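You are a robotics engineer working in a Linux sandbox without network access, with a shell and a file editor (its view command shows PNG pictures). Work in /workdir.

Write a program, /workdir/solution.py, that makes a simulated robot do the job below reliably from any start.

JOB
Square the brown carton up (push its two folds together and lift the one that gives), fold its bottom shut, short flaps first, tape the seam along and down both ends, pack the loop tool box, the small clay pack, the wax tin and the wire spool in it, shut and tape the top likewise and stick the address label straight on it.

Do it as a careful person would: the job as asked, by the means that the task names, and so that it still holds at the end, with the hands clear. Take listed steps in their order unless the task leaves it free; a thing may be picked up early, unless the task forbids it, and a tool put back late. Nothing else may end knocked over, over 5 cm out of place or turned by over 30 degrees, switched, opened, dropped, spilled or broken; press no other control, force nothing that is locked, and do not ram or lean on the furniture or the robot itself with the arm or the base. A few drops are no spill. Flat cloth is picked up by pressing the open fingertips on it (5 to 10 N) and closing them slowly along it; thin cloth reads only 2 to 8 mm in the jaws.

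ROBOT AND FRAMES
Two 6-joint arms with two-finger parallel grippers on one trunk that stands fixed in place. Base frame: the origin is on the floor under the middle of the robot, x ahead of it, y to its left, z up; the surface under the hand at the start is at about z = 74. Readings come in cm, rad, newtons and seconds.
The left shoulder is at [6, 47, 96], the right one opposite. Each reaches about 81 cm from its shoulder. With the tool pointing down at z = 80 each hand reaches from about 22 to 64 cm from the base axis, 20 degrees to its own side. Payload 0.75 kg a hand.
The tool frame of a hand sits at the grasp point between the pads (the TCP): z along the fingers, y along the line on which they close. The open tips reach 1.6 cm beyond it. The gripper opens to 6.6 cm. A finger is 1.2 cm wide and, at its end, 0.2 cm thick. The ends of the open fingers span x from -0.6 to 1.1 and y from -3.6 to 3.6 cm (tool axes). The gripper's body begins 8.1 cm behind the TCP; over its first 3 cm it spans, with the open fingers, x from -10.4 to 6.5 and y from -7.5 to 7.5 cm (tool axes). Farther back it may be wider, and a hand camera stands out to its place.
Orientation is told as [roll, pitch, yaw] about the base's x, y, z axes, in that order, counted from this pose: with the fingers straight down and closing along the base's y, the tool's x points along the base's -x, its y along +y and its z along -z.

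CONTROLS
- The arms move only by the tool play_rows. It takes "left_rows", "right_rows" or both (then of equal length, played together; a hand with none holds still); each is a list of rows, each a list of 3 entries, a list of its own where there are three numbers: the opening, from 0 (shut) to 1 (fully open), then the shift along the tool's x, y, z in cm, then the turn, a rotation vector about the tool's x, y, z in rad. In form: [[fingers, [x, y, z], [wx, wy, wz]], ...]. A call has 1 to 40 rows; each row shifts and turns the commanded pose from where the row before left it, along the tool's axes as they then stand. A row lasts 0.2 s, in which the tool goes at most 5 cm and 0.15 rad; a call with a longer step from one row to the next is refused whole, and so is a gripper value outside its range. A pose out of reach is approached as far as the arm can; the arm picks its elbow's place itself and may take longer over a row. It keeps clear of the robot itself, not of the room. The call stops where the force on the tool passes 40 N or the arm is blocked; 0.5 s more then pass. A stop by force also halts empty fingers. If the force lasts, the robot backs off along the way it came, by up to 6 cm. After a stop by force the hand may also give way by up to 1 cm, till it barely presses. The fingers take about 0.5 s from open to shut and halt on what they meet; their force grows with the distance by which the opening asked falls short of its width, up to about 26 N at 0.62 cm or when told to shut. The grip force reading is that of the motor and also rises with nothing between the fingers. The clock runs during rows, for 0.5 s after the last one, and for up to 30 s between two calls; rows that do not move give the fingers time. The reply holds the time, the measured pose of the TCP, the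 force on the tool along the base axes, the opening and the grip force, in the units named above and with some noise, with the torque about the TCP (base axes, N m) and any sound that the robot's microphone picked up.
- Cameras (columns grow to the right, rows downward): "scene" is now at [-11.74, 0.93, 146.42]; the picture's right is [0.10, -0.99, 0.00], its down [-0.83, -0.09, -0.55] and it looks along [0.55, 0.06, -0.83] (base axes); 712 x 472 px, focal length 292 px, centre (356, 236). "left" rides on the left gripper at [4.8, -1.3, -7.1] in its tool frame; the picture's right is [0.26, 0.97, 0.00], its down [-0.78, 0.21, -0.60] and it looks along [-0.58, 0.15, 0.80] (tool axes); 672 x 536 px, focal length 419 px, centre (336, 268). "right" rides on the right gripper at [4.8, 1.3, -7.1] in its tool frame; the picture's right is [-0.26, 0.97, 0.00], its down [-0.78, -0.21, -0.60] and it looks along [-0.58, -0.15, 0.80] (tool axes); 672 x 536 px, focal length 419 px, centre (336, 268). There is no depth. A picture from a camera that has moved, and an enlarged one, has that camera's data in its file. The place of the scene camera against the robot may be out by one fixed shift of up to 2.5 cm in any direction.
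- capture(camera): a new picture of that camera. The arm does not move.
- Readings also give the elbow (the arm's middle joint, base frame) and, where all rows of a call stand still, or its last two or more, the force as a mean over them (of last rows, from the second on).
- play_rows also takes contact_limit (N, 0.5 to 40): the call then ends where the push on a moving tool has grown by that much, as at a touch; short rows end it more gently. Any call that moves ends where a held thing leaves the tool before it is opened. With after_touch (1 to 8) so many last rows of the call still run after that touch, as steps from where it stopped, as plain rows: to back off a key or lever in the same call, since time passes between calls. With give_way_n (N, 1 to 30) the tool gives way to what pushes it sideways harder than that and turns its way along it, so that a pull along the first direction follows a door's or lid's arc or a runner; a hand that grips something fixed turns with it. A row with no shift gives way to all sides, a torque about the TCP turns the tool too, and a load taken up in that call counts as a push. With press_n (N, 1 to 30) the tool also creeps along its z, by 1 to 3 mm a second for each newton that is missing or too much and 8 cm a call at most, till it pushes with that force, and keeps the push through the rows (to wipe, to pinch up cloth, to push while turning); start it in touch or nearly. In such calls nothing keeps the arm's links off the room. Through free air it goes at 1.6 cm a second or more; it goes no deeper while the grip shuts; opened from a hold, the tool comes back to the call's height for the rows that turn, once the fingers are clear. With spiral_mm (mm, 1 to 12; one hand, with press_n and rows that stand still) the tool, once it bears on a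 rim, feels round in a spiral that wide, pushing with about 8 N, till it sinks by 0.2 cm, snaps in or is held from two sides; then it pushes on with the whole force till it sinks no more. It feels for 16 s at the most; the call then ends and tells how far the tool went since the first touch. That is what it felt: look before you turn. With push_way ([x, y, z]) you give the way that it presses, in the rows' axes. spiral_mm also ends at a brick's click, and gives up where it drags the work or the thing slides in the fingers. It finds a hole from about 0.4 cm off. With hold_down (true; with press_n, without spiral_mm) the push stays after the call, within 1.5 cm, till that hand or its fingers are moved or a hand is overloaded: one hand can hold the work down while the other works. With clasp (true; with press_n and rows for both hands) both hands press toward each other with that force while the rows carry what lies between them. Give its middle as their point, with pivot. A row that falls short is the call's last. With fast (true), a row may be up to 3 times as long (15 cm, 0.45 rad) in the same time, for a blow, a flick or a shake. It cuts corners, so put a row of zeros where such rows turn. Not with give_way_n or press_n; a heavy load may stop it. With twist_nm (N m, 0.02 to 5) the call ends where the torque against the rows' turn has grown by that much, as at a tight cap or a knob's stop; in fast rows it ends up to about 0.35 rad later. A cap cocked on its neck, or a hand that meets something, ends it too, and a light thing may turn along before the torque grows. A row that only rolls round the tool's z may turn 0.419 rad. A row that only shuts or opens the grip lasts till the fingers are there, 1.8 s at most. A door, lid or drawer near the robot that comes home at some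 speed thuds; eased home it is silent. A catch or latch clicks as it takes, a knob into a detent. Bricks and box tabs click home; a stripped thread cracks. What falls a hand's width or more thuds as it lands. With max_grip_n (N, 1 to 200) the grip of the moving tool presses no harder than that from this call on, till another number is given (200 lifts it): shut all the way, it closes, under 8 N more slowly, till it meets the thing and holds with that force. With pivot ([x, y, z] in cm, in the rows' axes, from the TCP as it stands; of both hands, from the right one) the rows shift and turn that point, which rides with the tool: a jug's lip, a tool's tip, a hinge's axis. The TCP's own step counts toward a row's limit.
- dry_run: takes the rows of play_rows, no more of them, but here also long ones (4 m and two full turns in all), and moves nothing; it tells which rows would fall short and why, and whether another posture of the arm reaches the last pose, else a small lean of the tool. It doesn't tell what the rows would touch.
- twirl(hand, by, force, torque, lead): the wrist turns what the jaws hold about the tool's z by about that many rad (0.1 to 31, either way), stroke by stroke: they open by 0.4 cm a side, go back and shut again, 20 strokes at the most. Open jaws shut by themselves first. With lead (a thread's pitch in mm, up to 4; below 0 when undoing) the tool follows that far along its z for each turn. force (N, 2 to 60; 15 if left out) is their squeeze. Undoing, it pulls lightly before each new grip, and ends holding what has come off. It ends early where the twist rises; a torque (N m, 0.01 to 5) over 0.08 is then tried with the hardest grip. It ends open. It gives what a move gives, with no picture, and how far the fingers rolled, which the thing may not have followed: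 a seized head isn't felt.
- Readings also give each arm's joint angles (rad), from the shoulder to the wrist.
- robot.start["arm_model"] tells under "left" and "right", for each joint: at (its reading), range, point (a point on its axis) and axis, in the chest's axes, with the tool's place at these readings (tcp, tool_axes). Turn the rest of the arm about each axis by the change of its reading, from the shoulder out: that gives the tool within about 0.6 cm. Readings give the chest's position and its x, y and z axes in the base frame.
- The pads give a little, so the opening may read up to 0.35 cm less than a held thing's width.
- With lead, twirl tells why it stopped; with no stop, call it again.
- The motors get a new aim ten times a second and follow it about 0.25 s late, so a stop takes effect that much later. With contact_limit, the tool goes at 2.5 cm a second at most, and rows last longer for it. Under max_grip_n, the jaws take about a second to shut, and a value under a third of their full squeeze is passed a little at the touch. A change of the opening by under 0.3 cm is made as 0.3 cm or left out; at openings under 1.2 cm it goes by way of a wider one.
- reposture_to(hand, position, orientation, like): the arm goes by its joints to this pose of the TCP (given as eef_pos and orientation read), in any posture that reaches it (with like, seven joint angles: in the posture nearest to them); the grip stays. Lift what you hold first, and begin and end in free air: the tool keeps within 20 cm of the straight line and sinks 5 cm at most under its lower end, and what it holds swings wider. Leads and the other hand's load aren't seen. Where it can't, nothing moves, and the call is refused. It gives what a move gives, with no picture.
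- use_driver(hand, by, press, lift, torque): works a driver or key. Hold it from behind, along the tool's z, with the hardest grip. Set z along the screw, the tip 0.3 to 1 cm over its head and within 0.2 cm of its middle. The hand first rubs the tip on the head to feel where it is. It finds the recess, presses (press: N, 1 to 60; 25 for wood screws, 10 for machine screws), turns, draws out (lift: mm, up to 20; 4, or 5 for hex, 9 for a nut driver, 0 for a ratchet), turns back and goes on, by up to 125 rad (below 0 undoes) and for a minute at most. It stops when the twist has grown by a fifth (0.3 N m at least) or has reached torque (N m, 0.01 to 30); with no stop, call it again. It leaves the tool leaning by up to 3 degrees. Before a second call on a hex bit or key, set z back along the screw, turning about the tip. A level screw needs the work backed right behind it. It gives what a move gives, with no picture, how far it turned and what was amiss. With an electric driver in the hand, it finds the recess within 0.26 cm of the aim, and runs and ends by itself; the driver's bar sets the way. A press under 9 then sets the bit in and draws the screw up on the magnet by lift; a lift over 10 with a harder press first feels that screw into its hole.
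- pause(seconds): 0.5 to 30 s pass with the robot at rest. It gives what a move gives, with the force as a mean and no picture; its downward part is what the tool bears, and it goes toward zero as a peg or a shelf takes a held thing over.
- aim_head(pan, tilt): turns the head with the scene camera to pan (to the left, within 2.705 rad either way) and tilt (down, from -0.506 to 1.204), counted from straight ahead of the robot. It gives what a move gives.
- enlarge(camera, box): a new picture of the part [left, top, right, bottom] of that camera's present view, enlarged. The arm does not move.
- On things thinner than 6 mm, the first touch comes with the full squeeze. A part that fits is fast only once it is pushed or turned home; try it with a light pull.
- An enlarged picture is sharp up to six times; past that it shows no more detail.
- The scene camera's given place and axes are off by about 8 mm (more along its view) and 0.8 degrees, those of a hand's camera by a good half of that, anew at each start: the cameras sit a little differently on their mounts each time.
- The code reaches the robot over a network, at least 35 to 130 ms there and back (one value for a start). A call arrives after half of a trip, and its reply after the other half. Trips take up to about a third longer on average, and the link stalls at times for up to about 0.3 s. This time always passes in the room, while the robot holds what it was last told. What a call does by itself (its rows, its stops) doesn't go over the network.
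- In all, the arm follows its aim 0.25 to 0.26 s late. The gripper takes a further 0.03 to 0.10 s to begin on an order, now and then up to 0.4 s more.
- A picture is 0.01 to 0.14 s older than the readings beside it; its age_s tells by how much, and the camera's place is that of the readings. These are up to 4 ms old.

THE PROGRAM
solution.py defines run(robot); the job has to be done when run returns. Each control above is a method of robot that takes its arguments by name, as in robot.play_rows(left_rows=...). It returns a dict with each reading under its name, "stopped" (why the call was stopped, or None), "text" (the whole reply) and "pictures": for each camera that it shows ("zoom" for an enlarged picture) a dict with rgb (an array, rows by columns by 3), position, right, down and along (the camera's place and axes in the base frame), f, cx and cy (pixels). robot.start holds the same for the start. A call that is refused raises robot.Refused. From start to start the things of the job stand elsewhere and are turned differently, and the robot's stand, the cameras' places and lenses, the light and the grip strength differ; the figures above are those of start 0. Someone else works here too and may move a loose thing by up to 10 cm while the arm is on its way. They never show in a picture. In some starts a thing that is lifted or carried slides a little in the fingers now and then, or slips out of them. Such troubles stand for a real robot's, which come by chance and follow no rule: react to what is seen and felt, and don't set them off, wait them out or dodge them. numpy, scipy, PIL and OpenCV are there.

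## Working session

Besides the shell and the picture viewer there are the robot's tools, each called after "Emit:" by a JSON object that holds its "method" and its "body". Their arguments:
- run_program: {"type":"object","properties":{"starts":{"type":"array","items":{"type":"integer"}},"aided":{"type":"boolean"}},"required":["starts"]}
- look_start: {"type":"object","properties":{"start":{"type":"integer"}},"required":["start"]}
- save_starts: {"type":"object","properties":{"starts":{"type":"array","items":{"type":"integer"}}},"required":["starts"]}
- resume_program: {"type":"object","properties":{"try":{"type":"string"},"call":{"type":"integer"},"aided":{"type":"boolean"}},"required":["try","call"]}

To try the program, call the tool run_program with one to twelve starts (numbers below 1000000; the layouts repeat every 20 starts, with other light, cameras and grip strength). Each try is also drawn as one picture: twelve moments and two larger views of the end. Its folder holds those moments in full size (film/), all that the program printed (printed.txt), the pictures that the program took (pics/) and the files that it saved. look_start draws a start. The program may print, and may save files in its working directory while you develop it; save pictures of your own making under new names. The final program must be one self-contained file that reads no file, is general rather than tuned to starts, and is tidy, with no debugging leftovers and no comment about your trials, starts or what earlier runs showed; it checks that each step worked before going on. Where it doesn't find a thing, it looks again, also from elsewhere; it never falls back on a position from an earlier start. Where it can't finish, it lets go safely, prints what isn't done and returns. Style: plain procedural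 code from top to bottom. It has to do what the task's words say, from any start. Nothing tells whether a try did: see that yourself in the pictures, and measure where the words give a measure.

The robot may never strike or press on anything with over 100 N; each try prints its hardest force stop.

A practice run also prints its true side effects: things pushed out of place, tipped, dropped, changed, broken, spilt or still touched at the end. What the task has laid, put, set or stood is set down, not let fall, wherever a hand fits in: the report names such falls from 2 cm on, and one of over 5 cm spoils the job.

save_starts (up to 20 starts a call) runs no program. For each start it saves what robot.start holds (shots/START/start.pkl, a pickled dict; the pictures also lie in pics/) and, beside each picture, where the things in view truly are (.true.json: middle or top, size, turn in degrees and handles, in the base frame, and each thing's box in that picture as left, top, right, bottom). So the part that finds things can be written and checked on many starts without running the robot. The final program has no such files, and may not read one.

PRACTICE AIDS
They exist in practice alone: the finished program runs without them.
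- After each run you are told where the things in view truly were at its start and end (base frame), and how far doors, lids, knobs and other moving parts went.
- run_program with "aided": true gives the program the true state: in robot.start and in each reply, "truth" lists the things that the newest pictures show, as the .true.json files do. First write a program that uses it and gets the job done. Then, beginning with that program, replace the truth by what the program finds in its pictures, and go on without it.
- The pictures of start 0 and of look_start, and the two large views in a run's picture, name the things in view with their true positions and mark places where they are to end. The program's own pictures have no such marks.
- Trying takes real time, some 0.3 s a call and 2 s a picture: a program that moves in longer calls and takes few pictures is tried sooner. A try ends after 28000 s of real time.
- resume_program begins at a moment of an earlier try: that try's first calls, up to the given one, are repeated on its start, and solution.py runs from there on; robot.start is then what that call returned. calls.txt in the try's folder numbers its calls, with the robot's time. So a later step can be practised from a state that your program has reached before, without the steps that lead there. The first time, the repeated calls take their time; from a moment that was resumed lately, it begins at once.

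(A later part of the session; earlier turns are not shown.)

```bash
cd /workdir && cat dev/back.py && cat dev/mock.py && cat ed.py && cat lg.sh
```

```text
from front import *


# ---------------------------------------------------------------- packing
# For each item: how far beside the seam it goes, on what height it stands, the tool's tilt toward the middle and its colour in there.

PACKING = {'loop tool box': (3.2, 0, 14, 'green'), 'clay pack': (-3.2, 0, -14, 'pale'),
           'wire spool': (3, 2.6, 10, 'blue'), 'wax tin': (-3.2, 3.3, -10, 'red')}


def spread_flaps(robot):
    """Bends the long flaps so far outward that the hand fits between them."""
    look_at_carton(robot, *ALL_FLAPS)
    bend_long_flaps(robot, packing_station(), 4.5, -55)
    for hand in HANDS:
        let_go(robot, hand)
    look_at_carton(robot, *ALL_FLAPS)
    return S['carton'][[NEAR, FAR]].max() < -12


def put_in(robot, name, box):
    """Sets a held item down in the middle of the carton, where the short flaps will not sweep."""
    (c, u, w), (aside, level, tilt, _), (offset, facing) = box, PACKING[name], in_hand(vec(0, 0, 0), *USUAL)

    def holding(along, height, share):
        R = turn(-np.radians(tilt * share) * u) @ axes(UP, x=u)
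        floor = TABLE + 0.9 + level + share * ITEMS[name][0][1] / 2 * abs(cos_sin(tilt)[1])
        return vec(*c[:2], floor + height * (17.5 - level)) + along * u + aside * share * w + R @ (offset - TABLE * UP), R @ facing

    shift(robot, 'left', 10 * UP)
    path = [holding(*key) for key in through([(20, 1, 0), (10, 1, 0), (3, 1, 0), (0.5, 0.6, 0.3), (0, 0.35, 0.9), (0, 0.12, 1)], 4)]
    swing(robot, 'left', *holding(22, 1, 0))
    play(robot, {'left': path})
    settle(robot, 'left')
    DEBUG(robot, 'over', 'left', quiet=True)
    move(robot, 'left', *holding(0, 0, 1), step=0.5)
    DEBUG(robot, 'down', 'left')
    release(robot, name)
    withdraw(robot, 'left', 3, 0)
    play(robot, {'left': path[-6:3:-1]})


def over_carton(along):
    c, u, _ = box_at(S['carton'])
    return at(c + along * u + 10.5 * UP, leaning(u, 14, u))


def is_packed(robot, name):
    """Looks into the carton from the left hand for a fair patch of an item's colour."""
    move(robot, 'left', *over_carton(7.5))
    shot = take(robot, 'left')
    inside = solid((*S['carton'][:3], WIDTH - 1, LENGTH - 3, 0, 4), 4)
    share = covered(shot, np.float32(colours(shot)[PACKING[name][3]] > 0.5), [inside])[1]
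    DEBUG(robot, 'packed', name, shot, share)
    if share > 0.025:
        del S['things'][name]
    return share > 0.025


def pack(robot, name):
    box = look_at_carton(robot, *ALL_FLAPS)
    if not find_item(close_up(robot, vec(*item_place(name)[:2], TABLE + 2), 19), name, item_place(name), 13):
        swing(robot, 'left', *over_carton(22))
        if is_packed(robot, name):
            return True
        park(robot, 'left')
    if best_grasp(name, item_place(name), [USUAL])[0] < 0:
        shift_item(robot, name)
        return False
    pick(robot, name, [USUAL])
    put_in(robot, name, box)
    return is_packed(robot, name)


# ---------------------------------------------------------------- the label

def on_label(point, yaw, pitch, skew):
    """The pose with the jaws flat on a point of the label, which runs on toward yaw and down by pitch."""
    return at(point, rz(yaw) @ ry(pitch) @ rz(skew) @ axes([1, 0, 0], y=-UP))


def at_label(skew, back=0, up=0, ahead=0):
    """The pose for pinching the label's free end, with the hand skewed in its plane; or so far off it."""
    place = S['things']['label'][:3]
    point = vec(1.2 + skew / 130 - LABEL[0] / 2 + ahead, 0, LABEL[3] + up) - back * rz(skew)[:, 0]
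    return on_label(placed(point, place), place[2], 14, skew)


def label_skew():
    """The least skew at which the hand comes to the label clear of all else."""
    def merit(skew):
        path = [at_label(skew), at_label(skew, 3, 0.5), at_label(skew, 4, 4.5), at_label(skew, 0, 11, 2)]
        room = min(clearance(hull(*point, 0.35), others('label', 'feeder')) for point in path)
        return min(room, 30 * ease('left', path, -1), 3) + skew / 100

    DEBUG(None, 'note', 'skews', [merit(skew) for skew in range(0, -46, -15)])
    return max(range(0, -46, -15), key=merit)


def take_label(robot):
    """Pinches the label's free end and peels it off upward."""
    look_for_label(robot)
    S['skew'] = skew = label_skew()
    rebend(robot, 'left', *at_label(skew, 6, 17), -1)
    S['left']['grip'] = 1
    move(robot, 'left', *at_label(skew, 7, 11))
    known = S['things']['label'][:2]
    seen = spot_label(take(robot, 'left'), known, 12, LABEL[3], 0.15)
    if seen is None or np.linalg.norm(seen[:2] - known) > 2:
        raise Mishap('the label is not where it was')
    approach(robot, 'left', *at_label(skew, 3, 0.5), 0.35, 4 * UP)
    move(robot, 'left', *at_label(skew), step=0.5)
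    settle(robot, 'left')
    DEBUG(robot, 'at', 'left')
    hold('left', 'label')
    grip(robot, 'left', 0, 4)
    move(robot, 'left', *at_label(skew, 0, 6.6, 1.8), step=0.4)
    shift(robot, 'left', 5 * UP, step=0.7)
    DEBUG(robot, 'off', 'left')


def label_on_carton(robot, height=0):
    """The place at which the head sees the label on the carton, or so high over it; or None."""
    c = box_at(S['carton'])[0] + height * UP
    shot = close_up(robot, c, 16)
    DEBUG(robot, 'label', shot)
    return spot_label(shot, c, 7, c[2] + 0.2 - TABLE)


def wiping(middle, along, height, gap, push):
    u = box_at(S['carton'])[1]
    return *at(middle + along * u + height * UP, leaning(-u, 35, u)), max(AJAR, gap / 6.6), -push * UP


def lay_label(robot):
    """Lowers the label till its free end lies on the carton, pins that with the right hand, lets the other end go and dabs it down."""
    (c, u, w), skew = box_at(S['carton']), S['skew']
    middle = c - 3.1 * w - skew / 25 * u + 0.2 * UP

    def holding(along, height, pitch):
        return on_label(middle + along * u + height * UP, S['carton'][YAW] - 90, pitch * (1 - skew / 53), skew)

    swing(robot, 'left', *holding(10, 10, 8))
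    move(robot, 'left', *holding(3.4, 6, 8))
    settle(robot, 'left')
    if label_on_carton(robot, 4) is None:
        hold('left', None)
        raise Mishap('the label is not in the left hand')
    play(robot, {'left': [holding(*key) for key in through([(3.4, 6, 8), (3.4, 3.6, 8), (3.9, 2.2, 12), (4.2, 1.3, 16)], 6)]})
    approach(robot, 'right', *wiping(middle, -4.2, 1.5, 0, 0)[:3], 7 * UP - 2 * u)
    keys = [(-4.2, 1.5, 0, 0), (-4.2, 0.3, 0, 0), (-4.2, 0.3, 0, 7)]
    play(robot, {'right': [wiping(middle, *key) for key in through(keys)]})
    DEBUG(robot, 'pinned', *HANDS)
    hold('left', None)
    play(robot, {'left': [(*holding(*key), 0.2) for key in through([(4.2, 1.9, 16), (4.2, 1.9, 16), (7.5, 2.2, 16), (11, 6, 20)], 6)]})
    move(robot, 'left', *holding(16, 18, 10))
    park(robot, 'left')
    keys = keys[:0:-1]
    for along in (-1.5, 1.5):
        keys += [(along - 1.5, 2, 0, 0), (along, 1.2, 0, 0), (along, 0.3, 0, 4), (along, 0.3, 0, 0)]
    play(robot, {'right': [wiping(middle, *key) for key in through(keys + [(1.5, 7, 0, 0)])]})


def put_label_on(robot):
    bring_to_station(robot)
    if label_on_carton(robot) is None:
        S['things']['carton'] = (*S['carton'][:3], WIDTH + 1, LENGTH + 1, 0, WALL + 0.5)
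        take_label(robot)
        lay_label(robot)
        park(robot, *HANDS)
    return label_on_carton(robot) is not None


def rub_label_down(robot):
    """With the carton held, wipes along the label's middle and its edges; then checks that it lies straight."""
    box = look_at_carton(robot)
    place = label_on_carton(robot)
    if place is None:
        return False
    middle, keys = vec(*place[:2], box[0][2] + 0.2), [(5, 2.5, 0, 0)]
    hold_far_flap(robot, box)
    approach(robot, 'right', *wiping(middle, *keys[0])[:3], 7 * UP - 2 * box[1])
    for gap in (0, 4.6):
        keys += [(5, 2.5, gap, 0), (5, 0.3, gap, 0), *[(along, 0.3, gap, 7) for along in (5, 2, -1.5, -5)], (-5, 0.3, gap, 0), (-5, 2.5, gap, 0)]
    play(robot, {'right': [wiping(middle, *key) for key in through(keys)]})
    withdraw(robot, 'right', 6, 5)
    lift_left_hand(robot, box[2])
    look_at_carton(robot)
    place = label_on_carton(robot)
    return place is not None and abs((place[YAW] - S['carton'][YAW]) % 180 - 90) < 8


# ---------------------------------------------------------------- the job

def put_down(robot, hand):
    held = S[hand]['holds']
    if held == 'tape gun':
        lift_gun(robot, box_at(S['carton']))
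        return_gun(robot)
    elif held == 'label':
        shift(robot, hand, 8 * UP)
        lay_label(robot)
    elif held in ITEMS:
        set_down(robot, held, *S['grasp'], 20)


def get_clear(robot, hand):
    hold(hand, None)
    grip(robot, hand, max(0.6, min(1, (width(hand) + 1) / 6.6)), 3, max_grip_n=200)
    if pose(hand)[0][2] < 104:
        withdraw(robot, hand, 5, 1)
        shift(robot, hand, max(0, 102 - S[hand]['aim'][0][2]) * UP)
    park(robot, hand)


def recover(robot):
    """Puts down what the hands hold and takes them clear, the right one first."""
    for hand, action in product(HANDS[::-1], (put_down, get_clear)):
        for _ in range(3):
            for each in HANDS:
                anchor(robot, each)
                rest(each)
            with suppress(Mishap, robot.Refused):
                action(robot, hand)
                break


def persist(robot, what, step, tries):
    """Repeats a step till its check passes."""
    for S['attempt'] in range(tries):
        try:
            if step(robot):
                return True
        except (Mishap, robot.Refused) as trouble:
            print(f'While trying to {what}: {trouble}')
            DEBUG(robot, 'mishap', trouble)
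            recover(robot)
    return False


def shutting(end):
    return [(f"fold the {end}'s short flaps", fold_short_flaps, 3), (f"fold the {end}'s long flaps", fold_long_flaps, 3),
            (f'tape the {end}', tape_seam, 3)]


STEPS = [('calibrate on the flat carton', get_bearings, 3), ('find the things', survey, 2), ('make room', make_room, 12),
         ('square the carton up', square_up, 9), ('stand it up', stand_up, 3), *shutting('bottom'), ('turn it over', turn_over, 6),
         ('spread its long flaps', spread_flaps, 3), *[(f'pack the {name}', partial(pack, name=name), 6) for name in PACKING],
         *shutting('top'), ('put the label on', put_label_on, 4), ('rub it down, straight', rub_label_down, 2)]


def run(robot):
    begin(robot)
    for k, step in enumerate(STEPS):
        if not persist(robot, *step):
            print('Not done:', '; '.join(what for what, _, _ in STEPS[k:]))
            return
    print('The carton is packed, taped and labelled.')
"""logic check: ideal robot, stubbed vision"""
import sys,pickle,dis,builtins; sys.path.insert(0,'/workdir/dev')
import motion,vision,job,front,back
from back import *
from layouts import things
MODS=(motion,vision,job,front,back)
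def undefined():
    for m in MODS:
        def walk(c):
            for i in dis.get_instructions(c):
                if i.opname in('LOAD_GLOBAL',) and not hasattr(m,i.argval) and not hasattr(builtins,i.argval): print('UNDEFINED',m.__name__,c.co_name,i.argval)
            for k in c.co_consts:
                if hasattr(k,'co_code'): walk(k)
        walk(compile(open(m.__file__).read(),m.__file__,'exec'))
def why(q):
    o={f'lo{i}':q[i]-Q_LOW[i] for i in range(6)}|{f'hi{i}':Q_HIGH[i]-q[i] for i in range(6)}|{'reach':q[2]-.45,'sing':abs(q[4])-.15,'bent':2-q[4]}
    k=min(o,key=o.get); return o[k],k
class Rb:
    class Refused(Exception): pass
    def __init__(s,k):
        s.start=pickle.load(open(f'/workdir/shots/{k}/start.pkl','rb')); s.n=0; s.rows=0
    def rep(s):
        r=dict(stopped=None,text='heard: rip'); s.n+=1
        for h in HANDS:
            if 'q' not in S[h]: return s.start
            q=S[h]['q']; p,R=fk(h,q); held=S[h]['holds']
            r.update({h+'_eef_pos':p,h+'_orientation':Rot.from_matrix(R@DOWN.T).as_euler('xyz'),h+'_joint angles':np.insert(q,2,0),h+'_grasp_force':22,h+'_width':{'flap':.3,'tape gun':2.2,'label':0}.get(held,3.5 if held else S[h]['grip']*6.6)})
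        return r
    def play_rows(s,**k): s.rows+=len(k.get('left_rows',k.get('right_rows'))); return s.rep()
    def reposture_to(s,hand,like,**k):
        if 'q' in S[hand]: S[hand]['q']=np.delete(like,2)
        return s.rep() if all('q' in S.get(h,{}) for h in HANDS) else s.start
    def pause(s,**k): return s.rep()
W={}
def setall(**k):
    for m in MODS:
        for n,f in k.items(): setattr(m,n,f)
cmd=motion.command
def command(h,q):
    s=why(q)
    if np.abs(q-S[h]['q']).max()>1: s=min(s,(-1,'spin'))
    fr=sys._getframe(2)
    while fr.f_code.co_name in('move','shift','swing','approach','withdraw','settle','grip','press','roll_on','both','steer'): fr=fr.f_back
    key=(fr.f_code.co_name,h); W[key]=min(W.get(key,(9,'')),s); return cmd(h,q)
def sim(k):
    T=things(k); N={'loop tool box':'loop tool box','clay pack':'small clay pack','wire spool':'wire spool','wax tin':'wax tin'}
    ox,oy=np.array(T.get('lid',T.get('shellac tub'))['centre'][:2])-[46,52.5]
    c=T['brown carton inside']; e=rz(c['yaw']); flat=vec(*(np.array(c['top'][:2])+4.2*e[:2,1]+7.5*e[:2,0]),c['yaw'])
    def cal(r): S['scene']={}; park(r,*HANDS); return flat
    def fi(shot,name,*a):
        if name not in S['things']: t=T.get(N[name],dict(centre=[64+ox,35+oy],yaw=0)); S['things'][name]=(*t['centre'][:2],t['yaw'],*ITEMS[name][0])
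        return True
    def fl(*a):
        t=T['address label']; p=vec(*t['centre'][:2],t['yaw']%180-90); S['things'].update(label=(*p,*LABEL),feeder=(*beyond(p,2),*FEEDER)); return True
    def fg(*a):
        p=S['gun']=vec(39.6+ox,-40.6+oy,10); S['things'].update({n:(*beyond(p,*o),*s) for n,(o,s,_) in GUN.items()}); return True
    def ft(*a): S['things']['tub']=(46+ox,52.5+oy,0,*TUB)
    def fc(shot,g,stance,free):
        g=g.copy(); f=sys._getframe(2).f_code.co_name if sys._getframe(1).f_code.co_name=='<genexpr>' else sys._getframe(1).f_code.co_name
        if f in('wall_angle','<genexpr>','max'): return g,1-abs(g[3]+15)/200,1
        if f=='find_stance': return g,float(stance==['on flaps','lying','on bottom'][S['attempt']]),1
        return g,1,1
    wa=front.__dict__.setdefault('wa0',front.wall_angle)
    def wang(r): wa(r); S['flat']=S['goal']; S['carton'][3]=0; S['carton'][:3]=beyond(S['goal'],-7.5)+vec(0,0,90); return [0,70,86][S['attempt']]
    setall(colours=lambda s:__import__('collections').defaultdict(lambda:np.ones(3)),spot_label=lambda s,c,r,h,*a:(vec(*c[:2],101) if h<8 or 'skew' in S else None),calibrate=cal,find_item=fi,find_label=fl,find_gun=fg,find_tub=ft,fit_carton=fc,take=lambda *a:{},close_up=lambda *a:{},table_edge=lambda s:26+ox,
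           find_flat=lambda r,g:flat if S.setdefault('ff',[]).append(1) or len(S['ff'])==1 else S['goal'],covered=lambda *a:(1,1),item_colour=lambda *a:0,shows_tape=lambda *a:True,command=command,wall_angle=wang)
    W.clear(); r=Rb(k); run(r); print(k,'calls',r.n,'rows',r.rows,'skew',S.get('skew'),' '.join(f'{a}/{h[0]}:{v[1]}{v[0]:.2f}' for (a,h),v in W.items() if v[0]<.08))
if __name__=='__main__':
    undefined()
    for k in eval(sys.argv[1]): sim(k)
def sub(f,a,b,n=1):
    f='/workdir/dev/'+f+'.py'; s=open(f).read(); assert s.count(a)==n,(f,a,s.count(a)); open(f,'w').write(s.replace(a,b))
def redef(f,name,text):
    import re
    f='/workdir/dev/'+f+'.py'; s=open(f).read(); a=s.index('\ndef '+name+'(')+1
    m=re.compile(r'\n\n\n(?=\S)').search(s,a); b=m.start()+1 if m else len(s)
    t=text.strip('\n')
    open(f,'w').write(s[:a]+t+'\n'+s[b:] if t else s[:a]+s[b+2:])
#!/bin/bash
# lg.sh [run glob] [grep -v pattern] : compact log
d=$(ls -d /workdir/runs/${1:-*} | sort -V | tail -1); echo $d
grep -v "^ *File\|~~~\|^Traceback\|^    \|held thing left${2:+\\|$2}" $d/log.txt | sed 's/  */ /g; s/ q \[.*//; s/ er \[[^]]*\]//; s/array//g' | cut -c1-${CUT:-150} | awk '/heard/{printf "%s", $0; next}1' | sed "s/ TEXT \['heard://g; s/'\]//g" | tail -${TAIL:-200}
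```

```bash
cd /workdir && cat dev/vision.py
```

```text
from motion import *

LENGTH, WIDTH, WALL, SHORT_WALL, FLAP, BOARD = 22.0, 15.0, 9.6, 8.8, 7.62, 0.35
LENS = {'left': vec(4.8, -1.3, -7.1), 'right': vec(4.8, 1.3, -7.1)}
FACING = {'left': axes([-0.58, 0.15, 0.8], x=[0.26, 0.97, 0]), 'right': axes([-0.58, -0.15, 0.8], x=[-0.26, 0.97, 0])}


# ---------------------------------------------------------------- pictures

def camera_pose(camera, shot, offset=None, mount=None):
    """Where a camera truly was for a picture, given the errors of the joints and of its mount."""
    place, R = shot['position'], axes(shot['along'], x=shot['right'])
    mount = S[camera]['mount'] if mount is None else mount
    if camera == 'scene':
        return place + mount[:3], turn(mount[3:]) @ R
    offset = S[camera]['offset'] if offset is None else offset
    (p0, R0), (p1, R1) = shot['tool'], fk(camera, shot['joints'] + offset)
    return p1 + R1 @ (R0.T @ (place - p0) + mount[:3]), R1 @ turn(mount[3:]) @ R0.T @ R


def take(robot, camera, box=None):
    if camera in HANDS:
        note(robot.pause(seconds=0.5))
    if box is None:
        shot = dict(note(robot.capture(camera=camera))['pictures'][camera])
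    else:
        shot = dict(note(robot.enlarge(camera=camera, box=box))['pictures']['zoom'])
    if camera in HANDS:
        shot.update(tool=read_pose(camera), joints=read_joints(camera))
    shot['pose'] = camera_pose(camera, shot)
    return shot


def project(shot, points, at=None):
    place, R = shot['pose'] if at is None else at
    d = (np.asarray(points, float) - place) @ R
    return shot['f'] * d[..., :2] / np.maximum(d[..., 2:], 0.5) + vec(shot['cx'], shot['cy'])


def close_up(robot, centre, radius):
    """An enlarged picture of the scene camera round a point."""
    whole = S['overview']
    u, v = project(whole, centre)
    r = radius * whole['f'] / ((centre - whole['pose'][0]) @ whole['pose'][1][:, 2])
    rows, columns = whole['rgb'].shape[:2]
    box = np.clip([u - 1.5 * r, v - r, u + 1.5 * r, v + r], 0, [columns, rows, columns, rows])
    return take(robot, 'scene', [int(b) for b in box])


def plan_view(shot, image, z, centre, radius):
    """An image as if all lay at height z and was seen from above, and the place of each half centimetre in it."""
    steps = np.arange(-radius, radius, 0.5)
    grid = np.stack(np.meshgrid(centre[0] + steps, centre[1] + steps, z, indexing='ij'), -1)[:, :, 0]
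    uv = project(shot, grid).astype(np.float32) - 0.5
    return cv2.remap(image, uv[..., 0], uv[..., 1], cv2.INTER_LINEAR, borderValue=np.nan), grid


def find_edges(shot, channel, points, along, inward, reach, at=None, least=0.06):
    """Seeks the step in a channel across each point of a model's edges: image points, normals, found."""
    uv = project(shot, points, at)
    tangent = project(shot, points + 0.1 * along, at) - uv
    normal = tangent[:, ::-1] * vec(-1, 1) / np.linalg.norm(tangent, axis=1, keepdims=True)
    normal *= -np.sign(((project(shot, points + 0.1 * inward, at) - uv) * normal).sum(1, keepdims=True))
    steps = np.arange(-reach - 2, reach + 2.01, 0.25)
    probes = uv[:, None] + steps[None, :, None] * normal[:, None] - 0.5
    values = map_coordinates(channel, [probes[..., 1], probes[..., 0]], order=1, cval=np.nan)
    steps = steps[4:-4]
    fall = np.nan_to_num(values[:, :-8] - values[:, 8:]) * (1 - 0.3 * np.abs(steps) / reach)
    peak = fall.max(1, keepdims=True)
    near = np.clip(fall.argmax(1)[:, None] + np.arange(-4, 5), 0, len(steps) - 1)
    share = np.maximum(np.take_along_axis(fall, near, 1) - 0.5 * peak, 0) + 1e-9
    return uv + normal * ((steps[near] * share).sum(1) / share.sum(1))[:, None], normal, peak[:, 0] > least


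def edge_points(edges, spacing=1.2):
    """Points, directions and inward directions along edges given as (from, to, inward)."""
    rows = []
    for a, b, inward in np.array(edges, float):
        count = max(2, int(np.linalg.norm(b - a) / spacing))
        rows += [(a + (b - a) * t, unit(b - a), inward) for t in np.arange(1, count + 1) / (count + 1)]
    return np.array(rows).transpose(1, 0, 2)


def climb(score, x, steps, halvings):
    """Pattern search for the greatest score; a step of zero keeps that value fixed."""
    x, best = np.array(x, float), score(x)
    for size in 0.5 ** np.arange(halvings + 1):
        for _ in range(12):
            start = x
            for step in np.diag(steps)[np.nonzero(steps)[0]] * size:
                best, x = max([(best, x)] + [(score(y), y) for y in (x + step, x - step)], key=first)
            if x is start:
                break
            best, x = max([(best, x), (score(2 * x - start), 2 * x - start)], key=first)
    return x, best


def paint(shot, image, solids, value):
    """Fills the outlines of convex solids, each given by its corners."""
    for corners in solids:
        uv = np.clip(project(shot, corners) - 0.5, -3000, 3000)
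        cv2.fillConvexPoly(image, cv2.convexHull((16 * uv).astype(np.int32)), value, shift=4)
    return image


def covered(shot, image, solids):
    """The sum and the mean of an image over the outlines of some solids."""
    mask = paint(shot, np.zeros(image.shape, np.uint8), solids, 1)
    mean = cv2.mean(image, mask)[0]
    return mean * cv2.countNonZero(mask), mean


def balanced(shot):
    """The picture in units of the grey table's colour."""
    grid = np.stack(np.meshgrid(np.arange(30, 62), np.arange(-40, 42), TABLE), -1).reshape(-1, 3)
    rgb = cv2.GaussianBlur(shot['rgb'].astype(np.float32), (0, 0), 0.8)
    uv = project(shot, grid).astype(int)
    some = rgb[tuple(uv[((uv >= 0) & (uv < rgb.shape[1::-1])).all(1)].T[::-1])]
    grey = some[np.ptp(some, axis=1) < 0.28 * some.mean(1)]
    if len(grey) < 20:
        return rgb / 90
    level = grey.mean(1)
    return rgb / np.median(grey[np.abs(level / np.percentile(level, 72) - 1.05) < 0.2], axis=0)


def ramp(image, low, high):
    return np.clip(2 * (image - low) / (high - low) - 1, -1, 1).astype(np.float32)


def colours(shot):
    """For each colour, an image that runs from -1 where it is surely absent to 1 where it surely is."""
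    if 'colours' not in shot:
        rgb = balanced(shot)
        level = rgb.mean(2)
        r, g, b = np.moveaxis(rgb / (level[..., None] + 0.15), 2, 0)
        bright, warm = ramp(level, 1.35, 1.75), ramp(r - b, 0.12, 0.28)
        red, green = ramp(r - 1.7 * g, 0, 0.5), ramp(g - np.maximum(r, b), 0.1, 0.3)
        blue = np.minimum(ramp(b - np.maximum(r, g), 0.15, 0.45), ramp(rgb[..., 2], 0.4, 0.8))
        shot['colours'] = dict(
            red=np.maximum(red, np.minimum(bright, 0)), green=np.maximum(green, np.minimum(bright, 0)),
            blue=np.maximum(blue, np.minimum(bright, 0)), orange=ramp(r - b, 0.85, 1.2),
            cream=np.minimum(np.maximum(bright, np.minimum(warm, 0.5)), -np.maximum(green, ramp(r - 2.2 * g, 0, 0.5))),
            white=np.minimum(ramp(level, 0.4, 2), ramp(r - b, 0.6, 0.3)),
            pale=np.minimum(np.minimum(ramp(r - b, 0.6, 0.4), -green), ramp(shot['rgb'].mean(2), 40, 80)),
            yellow=np.minimum(ramp(g - b, 0.5, 0.8), ramp(r - g, 0.6, 0.4)),
            brown=np.maximum(ramp(r - b, 0.2, 0.5), -np.clip((level - 0.35) / 0.25, 0.1, 1)),
            shades=np.dstack([np.log(level + 0.1), 0.7 * (r - b)]))
    return shot['colours']


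# ---------------------------------------------------------------- the flat carton and the calibration

def flat_model(place):
    """The edges of the flaps that lie on top of the flat carton at (x, y, yaw) of its middle."""
    edges, half, slot = [], (LENGTH + WIDTH) / 2, 0.27
    for s in (1, -1):
        for a, b, root, za, zb in ((WIDTH - half + slot, half - slot, WALL / 2, 1.22, 1.22),
                                   (slot - half, WIDTH - half - slot, SHORT_WALL / 2, 0.71, 1.21)):
            near, far = s * root, s * (root + FLAP)
            edges += [((a, near, za), (a, far, za), (1, 0, 0)), ((b, near, zb), (b, far, zb), (-1, 0, 0)),
                      ((a, far, za), (b, far, zb), (0, -s, 0))]
    points, along, inward = edge_points(edges) @ rz(place[2]).T
    return points + vec(place[0], place[1], TABLE), along, inward


def spot_flat(shot, guess=(42, -15, -90), radius=45, turns=90):
    """The rough (x, y, yaw) of the flat carton in a picture, or None."""
    rgb = cv2.GaussianBlur(shot['rgb'].astype(np.float32), (0, 0), 1.5)
    brown, grid = plan_view(shot, np.where(rgb.sum(2) > 60, (rgb[..., 0] - rgb[..., 2]) / (rgb.sum(2) + 40), np.nan), TABLE + 1, guess, radius)
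    if np.isfinite(brown).sum() < 3000:
        return None
    score = np.nan_to_num(ramp(brown - np.nanpercentile(brown, 15), 0.05, 0.11))
    u, v = np.meshgrid(*[np.arange(-26, 26.1, 0.5)] * 2, indexing='ij')
    best = (0, None)
    for yaw in guess[2] + np.arange(-turns, turns, 2):
        c, s = cos_sin(yaw)
        out = np.maximum(np.abs(c * u + s * v) - (LENGTH + WIDTH) / 2, np.abs(c * v - s * u) - WALL / 2 - FLAP)
        shape = ((out < 0) * 1.0 - (out >= 0) * (out < 3)).astype(np.float32)
        match = cv2.filter2D(score, -1, shape, borderType=cv2.BORDER_CONSTANT)
        k = np.unravel_index(match.argmax(), match.shape)
        if match[k] > best[0]:
            best = (match[k], vec(*grid[k][:2], yaw))
    return best[1] if best[0] > 2000 else None


def redness(shot):
    return (shot['rgb'][..., 0].astype(np.float32) - shot['rgb'][..., 2]) / 300


def find_flat(robot, guess):
    for radius in (23, 34):
        shot = close_up(robot, vec(*guess[:2], TABLE), radius)
        place = spot_flat(shot, guess, radius + 17, 2 * radius)
        if place is None:
            continue
        for reach in (12, 6, 3):
            uv, normal, found = find_edges(shot, redness(shot), *flat_model(place), reach)
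            place = least_squares(lambda x: ((project(shot, flat_model(x)[0]) - uv) * normal).sum(1) * found, place, loss='cauchy').x
        if found.sum() > 50:
            return place
    raise Mishap('the flat carton was not found')


def flat_sighting(shot, rough):
    """Matches the flat carton's edges in a picture from a camera whose place is only roughly known."""
    rough = spot_flat(shot, rough, 32, 14)
    if rough is None:
        return None
    model, (place, R), x = flat_model(rough), shot['pose'], np.zeros(6)
    for reach in (16, 10, 6, 4, 3, 3):
        uv, normal, found = find_edges(shot, redness(shot), *model, reach, (place + x[:3], turn(x[3:] / 30) @ R))

        def misfit(x):
            return ((project(shot, model[0], (place + x[:3], turn(x[3:] / 30) @ R)) - uv) * normal).sum(1)
        x = least_squares(lambda x: np.r_[misfit(x)[found], x * (1 if reach > 8 else 0.1)], x, loss='cauchy', f_scale=max(0.3, reach / 8)).x
    found &= np.abs(misfit(x)) < 1
    return (uv, normal, found) if found.sum() > 60 else None


def viewpoints(hand, centre, count):
    """Reachable poses from which a hand's camera sees a point, with the wrist in many postures."""
    dice, pool = np.random.default_rng(0), []
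    for _ in range(1500):
        sight = unit([dice.uniform(-0.6, 0.8), dice.uniform(-0.3, 1.2) * SIGN[hand], -1])
        R = axes(sight, x=[0.3, 1, 0.1]) @ rz(dice.uniform(0, 360)) @ rx(-9) @ FACING[hand].T
        p = centre - sight * dice.uniform(32, 42) - R @ LENS[hand]
        q = ik(hand, p, R)
        free = p[2] > TABLE + 20 and 22 < p[0] < 52 and np.linalg.norm((p - SHOULDER[hand])[:2]) > 27
        if free and slack(q) > 0.15 and q[4] < 1.7 and abs(q[3]) < 1.6 and abs(q[5]) < 2.5:
            pool.append((q, p, R))
    chosen = pool[:1]
    while len(chosen) < count:
        chosen.append(max(pool, key=lambda a: min(np.linalg.norm((a[0] - b[0]) * vec(2, 2, 1, 1, 2, 1)) for b in chosen)))
    return [(p, R) for _, p, R in sorted(chosen, key=lambda a: a[0][5])]


def gather_views(robot, rough):
    centre = vec(rough[0], rough[1], TABLE + 1)
    views = [('scene', close_up(robot, centre, 21))]
    for hand in HANDS:
        for p, R in viewpoints(hand, centre, 9):
            try:
                swing(robot, hand, p, R)
            except (Mishap, robot.Refused):
                rest(hand)
                continue
            views.append((hand, take(robot, hand)))
        park(robot, hand)
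    return views


def fit_errors(views, rough):
    """The errors of the joints and cameras, and the flat carton's place, that best explain the views."""
    def unpack(y):
        errors = {'scene': dict(mount=np.r_[1.5 * y[24:27], np.radians(0.6) * y[27:30]])}
        for hand, z in zip(HANDS, (y[:12], y[12:24])):
            errors[hand] = dict(offset=np.radians([0.7, 0.4, 0.4, 3, 3, 3]) * z[:6],
                                mount=np.r_[FACING[hand] @ (vec(0.3, 0.3, 0.8) * z[6:9]), np.radians(0.3) * z[9:]])
        return errors, rough + vec(3, 3, 5) * y[30:]

    def distances(y):
        errors, place = unpack(y)
        points = flat_model(place)[0]
        return [((project(shot, points, camera_pose(camera, shot, **errors[camera])) - seen[0]) * seen[1]).sum(1)[seen[2]]
                if seen else np.zeros(0) for (camera, shot), seen in zip(views, sightings)]

    def misfit(y, scale):
        d = np.concatenate(distances(y))
        return np.r_[y, np.sign(d) * scale * np.sqrt(np.log1p((d / scale) ** 2)) / 5]

    sightings, y = [flat_sighting(shot, rough) for _, shot in views], np.zeros(33)
    for scale in (40, 8, 3):
        y = least_squares(misfit, y, args=(scale,), ftol=1e-4).x
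    for reach in (8, 4):
        errors, place = unpack(y)
        sightings = [find_edges(shot, redness(shot), *flat_model(place), reach, camera_pose(camera, shot, **errors[camera]))
                     for camera, shot in views]
        y = least_squares(misfit, y, args=(reach / 3,), ftol=1e-4).x
    matched = [camera for (camera, _), d in zip(views, distances(y)) if (np.abs(d) < 2.5).sum() > 50]
    return (*unpack(y), 'scene' in matched and min(matched.count(hand) for hand in HANDS) >= 5)


def calibrate(robot):
    """Finds the errors of both arms and all three cameras from views of the flat carton; gives its place."""
    S['scene'] = dict(mount=np.zeros(6))
    park(robot, *HANDS)
    note(robot.aim_head(pan=-0.05 + 0.12 * S['attempt'] * (-1) ** S['attempt'], tilt=0.85))
    S['overview'] = take(robot, 'scene')
    rough = spot_flat(S['overview'])
    if rough is None:
        raise Mishap('the flat carton was not found')
    rough = find_flat(robot, rough)
    views = gather_views(robot, rough)
    if np.abs(find_flat(robot, rough) - rough).max() > 0.7:
        raise Mishap('the flat carton has been moved')
    errors, place, good = fit_errors(views, rough)
    if not good:
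        raise Mishap('the views of the flat carton do not agree')
    for camera in errors:
        S[camera].update(errors[camera])
    S['overview']['pose'] = camera_pose('scene', S['overview'])
    park(robot, *HANDS)
    return place


# ---------------------------------------------------------------- the things on the table
# A size is (length, width, rounding, height); a thing is its place (x, y, yaw) followed by its size.
# An item has a size, a colour and the height at which that colour begins.

ITEMS = {'loop tool box': ((13, 3.8, 0, 2.4), 'green', 0), 'clay pack': ((9, 4.5, 0, 3.2), 'cream', 0),
         'wire spool': ((4.8, 4.8, 2.4, 3.4), 'blue', 3.1), 'wax tin': ((5.1, 5.1, 2.55, 2.6), 'red', 0)}
TUB, FEEDER, LABEL = (11.8, 11.8, 5.9, 11.1), (12, 12, 0, 7.5), (11.4, 7.6, 0, 7.5)
GUN = {'roll': ((8.6, 2.6), (10.5, 10.5, 5.25, 5.3), 0.5), 'handle': ((-3.95, -0.1), (12.5, 2, 0, 4.4), 1.4)}
CORNERS = np.array([(a, b) for a in (-1, 1) for b in (-1, 1)])


def beyond(place, ahead, aside=0):
    return vec(*place[:3]) + rz(place[2]) @ vec(ahead, aside, 0)


def beside(points, thing):
    """How far points lie outside a thing's footprint."""
    x, y, yaw, length, wide, rounding = thing[:6]
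    local = np.abs((points[..., :2] - vec(x, y)) @ rz(yaw)[:2, :2]) - vec(length, wide) / 2 + rounding
    return np.linalg.norm(np.maximum(local, 0), axis=-1) + np.minimum(local.max(-1), 0) - rounding


def clearance(points, names):
    return min(np.maximum(beside(points, S['things'][name]), points[:, 2] - TABLE - S['things'][name][6]).min() for name in names)


def others(*names):
    return [name for name in S['things'] if name not in names]


def solid(thing, foot=0):
    """The corners of a block, or of a can if it has a rounding."""
    x, y, yaw, length, wide, rounding, high = thing
    rim = np.array(cos_sin(np.arange(0, 360, 15))).T * rounding if rounding else CORNERS * vec(length, wide) / 2
    return np.vstack([np.c_[rim, np.full(len(rim), z)] for z in (foot, high)]) @ rz(yaw).T + vec(x, y, TABLE)


def spot(shot, image, size, z, centre, radius, hollow=99):
    """How well a footprint at height z fills a colour that ends round it, and the place where it does so best."""
    reach = int(np.hypot(*size[:2])) + 7
    view, grid = plan_view(shot, image, z, centre, radius + reach / 2)
    patch, found = np.stack(np.meshgrid(*[np.arange(-reach, reach + 1) / 2] * 2, indexing='ij'), -1), []
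    for yaw in range(-80, 100, 180 if size[2] else 10):
        out = beside(patch, (0, 0, yaw, *size))
        inside, ring = (out < 0) & (out > -hollow), (out > 0.7) & (out < 3)
        match = cv2.filter2D(np.nan_to_num(view, nan=-0.3), -1, (inside / inside.sum() - ring / ring.sum()) / 2)
        match = match[reach:-reach, reach:-reach]
        k = np.unravel_index(match.argmax(), match.shape)
        found.append((match[k], vec(*grid[reach:, reach:][k][:2], yaw)))
    return max(found, key=first)


def fit_solids(shot, image, solids, guess, turns=True):
    return climb(lambda x: covered(shot, image, solids(x))[0], guess, vec(1, 1, 6 * turns), 4)[0]


def item_colour(shot, name):
    """An item's colour, made neutral where taller things may hide it."""
    hidden = [solid(np.add(S['things'][other], (0, 0, 0, 1, 1, 0.5 * (other == 'tub'), 0.3)), 7 * (other == 'label'))
              for other in ('tub', 'label', 'roll', 'handle') if other in S['things']]
    hidden += [solid(S['things']['carton'])] if S['stance'] == 'lying' else list(carton_corners(S['carton'], S['stance']))
    return paint(shot, colours(shot)[ITEMS[name][1]].copy(), hidden, -0.1)


def find_item(shot, name, centre, radius):
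    def parts(place):
        return [solid((*place, *size), foot)]

    (size, _, foot), image = ITEMS[name], item_colour(shot, name)
    match, place = spot(shot, image, size, TABLE + 0.7 * size[3] + 0.3 * foot, centre, radius)
    place = fit_solids(shot, image, parts, place, not size[2])
    found = match > 0.42 and covered(shot, image, parts(place))[1] > 0.2
    if found:
        S['things'][name] = (*place, *size)
    DEBUG(None, 'item', name, match, shot, covered(shot, image, parts(place))[1])
    return found


def spot_label(shot, centre, radius, height, least=0.5):
    """The place of a label that lies level at a height over the table, or None."""
    white = colours(shot)['white']
    match, place = spot(shot, white, LABEL, TABLE + height, centre, radius)
    DEBUG(None, 'note', 'label match', 100 * match, place)
    return fit_solids(shot, white, lambda x: [solid((*x, *LABEL[:3], height), height)], place) if match > least else None


def find_label(shot, centre, radius):
    place = spot_label(shot, centre, radius, LABEL[3])
    if place is not None:
        S['things'].update(label=(*place, *LABEL), feeder=(*beyond(place, 2), *FEEDER))
    DEBUG(None, 'item', 'label', 1, shot)
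    return place is not None


def find_gun(shot, centre, radius):
    """Finds the tape gun; its place is that of the grip on its handle."""
    def parts(place):
        return [solid((*beyond(place, *offset), *size), foot) for offset, size, foot in GUN.values()]

    orange = colours(shot)['orange']
    match, roll = spot(shot, orange, GUN['roll'][1], TABLE + 4, centre, radius)
    places = [beyond((*roll[:2], yaw), *np.negative(GUN['roll'][0])) for yaw in range(-90, 91, 4)]
    place = fit_solids(shot, orange, parts, max(places, key=lambda x: covered(shot, orange, parts(x))[0]))
    found = match > 0.55 and covered(shot, orange, parts(place)[1:])[1] > 0.2
    if found:
        S['gun'] = place
        S['things'].update({name: (*beyond(place, *offset), *size) for name, (offset, size, _) in GUN.items()})
    DEBUG(None, 'item', 'gun', match, shot)
    return found


def handle_in_hand(shot):
    """From the outline of the held gun's red handle: its slant in the jaws, and the place of its near face's lower end."""
    r, g, b = np.moveaxis(cv2.GaussianBlur(shot['rgb'].astype(float), (0, 0), 0.8), 2, 0)
    red, rows, (p, R), sides = r - 2 * g + b, np.arange(160), shot['tool'], []
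    _, labels, stats, _ = cv2.connectedComponentsWithStats(np.uint8(red > 0.25 * r + 5)[rows])
    if stats[1:, cv2.CC_STAT_AREA].max(initial=0) < 8000:
        return None
    handle = labels == 1 + stats[1:, cv2.CC_STAT_AREA].argmax()
    for side, columns in ((1, handle.argmax(1)), (-1, red.shape[1] - 1 - handle[:, ::-1].argmax(1))):
        near = np.clip(columns[:, None] - side * np.arange(-3, 16), 1, red.shape[1] - 2)
        rise = np.maximum(side * (red[rows[:, None], near + 1] - red[rows[:, None], near - 1]), 0.01) ** 8
        sides.append(theilslopes((near * rise).sum(1) / rise.sum(1), rows, method='joint')[:2])
    rows = np.arange(160, len(red))
    middle = np.polyval(np.mean(sides, 0), rows)
    last = np.append(map_coordinates(red - 0.45 * r, [rows, middle], order=1)[:-1] < 0, True).argmax()
    facing, lens = R.T @ axes(shot['along'], x=shot['right']), R.T @ (shot['position'] - p)

    def ray(column, row):
        return facing @ vec(column - shot['cx'], row - shot['cy'], shot['f'])

    planes = [unit(np.cross(ray(start, 0), ray(start + 100 * slope, 100))) for slope, start in sides]
    along, between, end = np.cross(*planes), planes[0] - planes[1], ray(middle[last], rows[last])
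    slant = np.degrees(np.arctan(along[2] / along[0]))
    return slant, ry(slant) @ (lens + 2.3 * end / abs(end @ between))


def find_tub(shot, centre, radius):
    match, place = spot(shot, colours(shot)['yellow'], TUB, TABLE + TUB[3], centre, radius, hollow=1)
    if match > 0.25:
        S['things']['tub'] = (*place, *TUB)
    return match > 0.25


def table_edge(shot):
    """The x of the table's front edge: its brown rim, or the robot's own deck where that hides it."""
    view, grid = plan_view(shot, colours(shot)['brown'], TABLE, (28, 15), 30)
    brown = np.nanpercentile(view[44:76], 35, axis=1)
    return grid[44 + brown.argmax(), 0, 0] + 1 if brown.max() > 0 else 22


# ---------------------------------------------------------------- the opened carton
# Its state is its place, its skew and the angles of the four upper flaps, counted inward from upright.

HALF_LENGTH, HALF_WIDTH = 11.15, 7.65
X, Y, YAW, SKEW, NEAR, FAR, LEFT_END, RIGHT_END = range(8)
RIM = np.array([(1, t, 1, 0) for t in np.linspace(-0.9, 0.9, 7)] + [(t, 1, 0, 1) for t in np.linspace(-0.94, 0.94, 18)])
RIM = np.vstack([RIM, -RIM])


def carton_panels(state, stance):
    """Middle and half sides of each wall and flap. The carton is 'lying', 'on flaps' or 'on bottom'."""
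    c, s = cos_sin(state[SKEW])
    along, across, panels = vec(0, 1, 0), vec(c, s, 0), []
    sides = ((-HALF_WIDTH * across, along, NEAR), (HALF_WIDTH * across, -along, FAR),
             (HALF_LENGTH * along, across, LEFT_END), (-HALF_LENGTH * along, -across, RIGHT_END))
    for middle, way, flap in sides:
        half, high = (HALF_LENGTH, WALL / 2) if flap in (NEAR, FAR) else (HALF_WIDTH, SHORT_WALL / 2)
        panels.append((middle, half * way, high * UP))
        for k, angle in ((1, state[flap]), (-1, 90 * (stance == 'on bottom'))):
            c, s = cos_sin(angle)
            reach = FLAP / 2 * (k * c * UP + s * vec(way[1], -way[0], 0))
            panels.append((middle + k * high * UP + reach, (half - 0.35) * way, reach))
    height = {'lying': HALF_WIDTH * across[0] + 0.2, 'on flaps': WALL / 2 + FLAP, 'on bottom': WALL / 2 + 0.2}[stance]
    panels = np.array(panels) @ (rz(state[YAW]) @ ry(-90 * (stance == 'lying'))).T
    panels[:, 0] += vec(state[X], state[Y], TABLE + height)
    return panels


def carton_corners(state, stance):
    panels = carton_panels(state, stance)
    return panels[:, :1] + CORNERS @ panels[:, 1:]


def carton_edges(shot, panels):
    """Image points and outward normals of the panels' outlines, where no other panel hides them."""
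    eye, middle, sides = shot['pose'][0], panels[:, 0], panels[:, 1:]
    units = sides / np.linalg.norm(sides, axis=2, keepdims=True)
    normal = np.cross(units[:, 0], units[:, 1])
    points, out, along = middle[:, None] + RIM[:, :2] @ sides, RIM[:, 2:] @ units, RIM[:, :1:-1] @ units
    sideways = np.cross(along, points - eye)
    sideways *= np.sign((sideways * out).sum(2, keepdims=True))
    points = points + BOARD / 2 * normal[:, None] * np.sign((sideways * normal[:, None]).sum(2, keepdims=True))
    rays = points.reshape(-1, 3) - eye
    t = ((middle - eye) * normal).sum(1) / (rays @ normal.T + 1e-9)
    hits = eye + t[..., None] * rays[:, None] - middle
    inside = (np.abs(np.einsum('npk,pak->npa', hits, units)) < np.linalg.norm(sides, axis=2) + 0.1).all(2)
    own = np.repeat(np.eye(len(panels), dtype=bool), len(RIM), axis=0)
    seen = ~(inside & (t < 0.997) & ~own).any(1)
    uv = project(shot, eye + rays[seen])
    tangent = project(shot, eye + rays[seen] + 0.1 * along.reshape(-1, 3)[seen]) - uv
    return uv, tangent[:, ::-1] * vec(-1, 1) / np.linalg.norm(tangent, axis=1, keepdims=True)


def fit_carton(shot, guess, stance, free):
    """The state that best fits the carton's outline and edges, the share of those edges that show, and how brown it is."""
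    brown, shades = colours(shot)['brown'], colours(shot)['shades']
    near_card = cv2.dilate((brown > 0.5).astype(np.float32), np.ones((7, 7)))[..., None]
    pixel = np.linalg.norm(vec(guess[X], guess[Y], 85) - shot['pose'][0]) / shot['f']

    def slopes(blur):
        return (np.dstack(np.gradient(cv2.GaussianBlur(shades, (0, 0), blur), axis=(1, 0))) * 2.5 * blur * near_card).astype(np.float32)

    def outline(state):
        return covered(shot, brown, carton_corners(state, stance))

    def edges(state, slope):
        uv, normal = carton_edges(shot, carton_panels(state, stance))
        g = cv2.remap(slope, (uv - 0.5).astype(np.float32)[None], None, cv2.INTER_LINEAR)[0].reshape(-1, 2, 2)
        step = np.linalg.norm((g * normal[..., None]).sum(1), axis=1)
        return step / (step + 0.15)

    def score(state, slope):
        return (edges(state, slope) - 0.25).sum() + 1.5 * pixel ** 2 * outline(state)[0]

    index, rough, fine = np.arange(8), slopes(3), slopes(1.5)
    steps = vec(1, 1, 3, 3, 8, 8, 8, 8) * np.isin(index, free)
    state = climb(lambda x: outline(x)[0], guess, 3 * steps * (index < (4 if stance == 'lying' else 3)), 2)[0]
    for _ in range(2):
        for flap in index[NEAR:][steps[NEAR:] > 0]:
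            options = [np.where(index == flap, angle, state) for angle in range(-48, 103, 5)]
            state = max(options, key=lambda x: score(x, rough) - 0.1 * abs(x[flap] - guess[flap]))
        state = climb(lambda x: score(x, rough), state, steps / 2, 1)[0]
    state = climb(lambda x: score(x, fine), state, steps / 4, 2)[0]
    return state, edges(state, fine).mean(), outline(state)[1]


def shows_tape(shot, points, across):
    """Whether the card is clearly more orange at each of some points than to both sides of it."""
    def tint(offsets):
        u, v = np.moveaxis(project(shot, points[:, None] + np.outer(offsets, across)) - 0.5, 2, 0)
        red, blue = (map_coordinates(shot['rgb'][..., k].astype(float), [v, u], order=1) for k in (0, 2))
        return np.median((red - blue) / (red + blue + 10), axis=1)

    DEBUG(None, 'note', 'tint', 10 * (tint(np.linspace(-1.2, 1.2, 9)) - tint((-6, -5, -4, 4, 5, 6))))
    return (tint(np.linspace(-1.2, 1.2, 9)) - tint((-6, -5, -4, 4, 5, 6)) > 0.12).all()


def DEBUG(robot, *a, **k): pass
```

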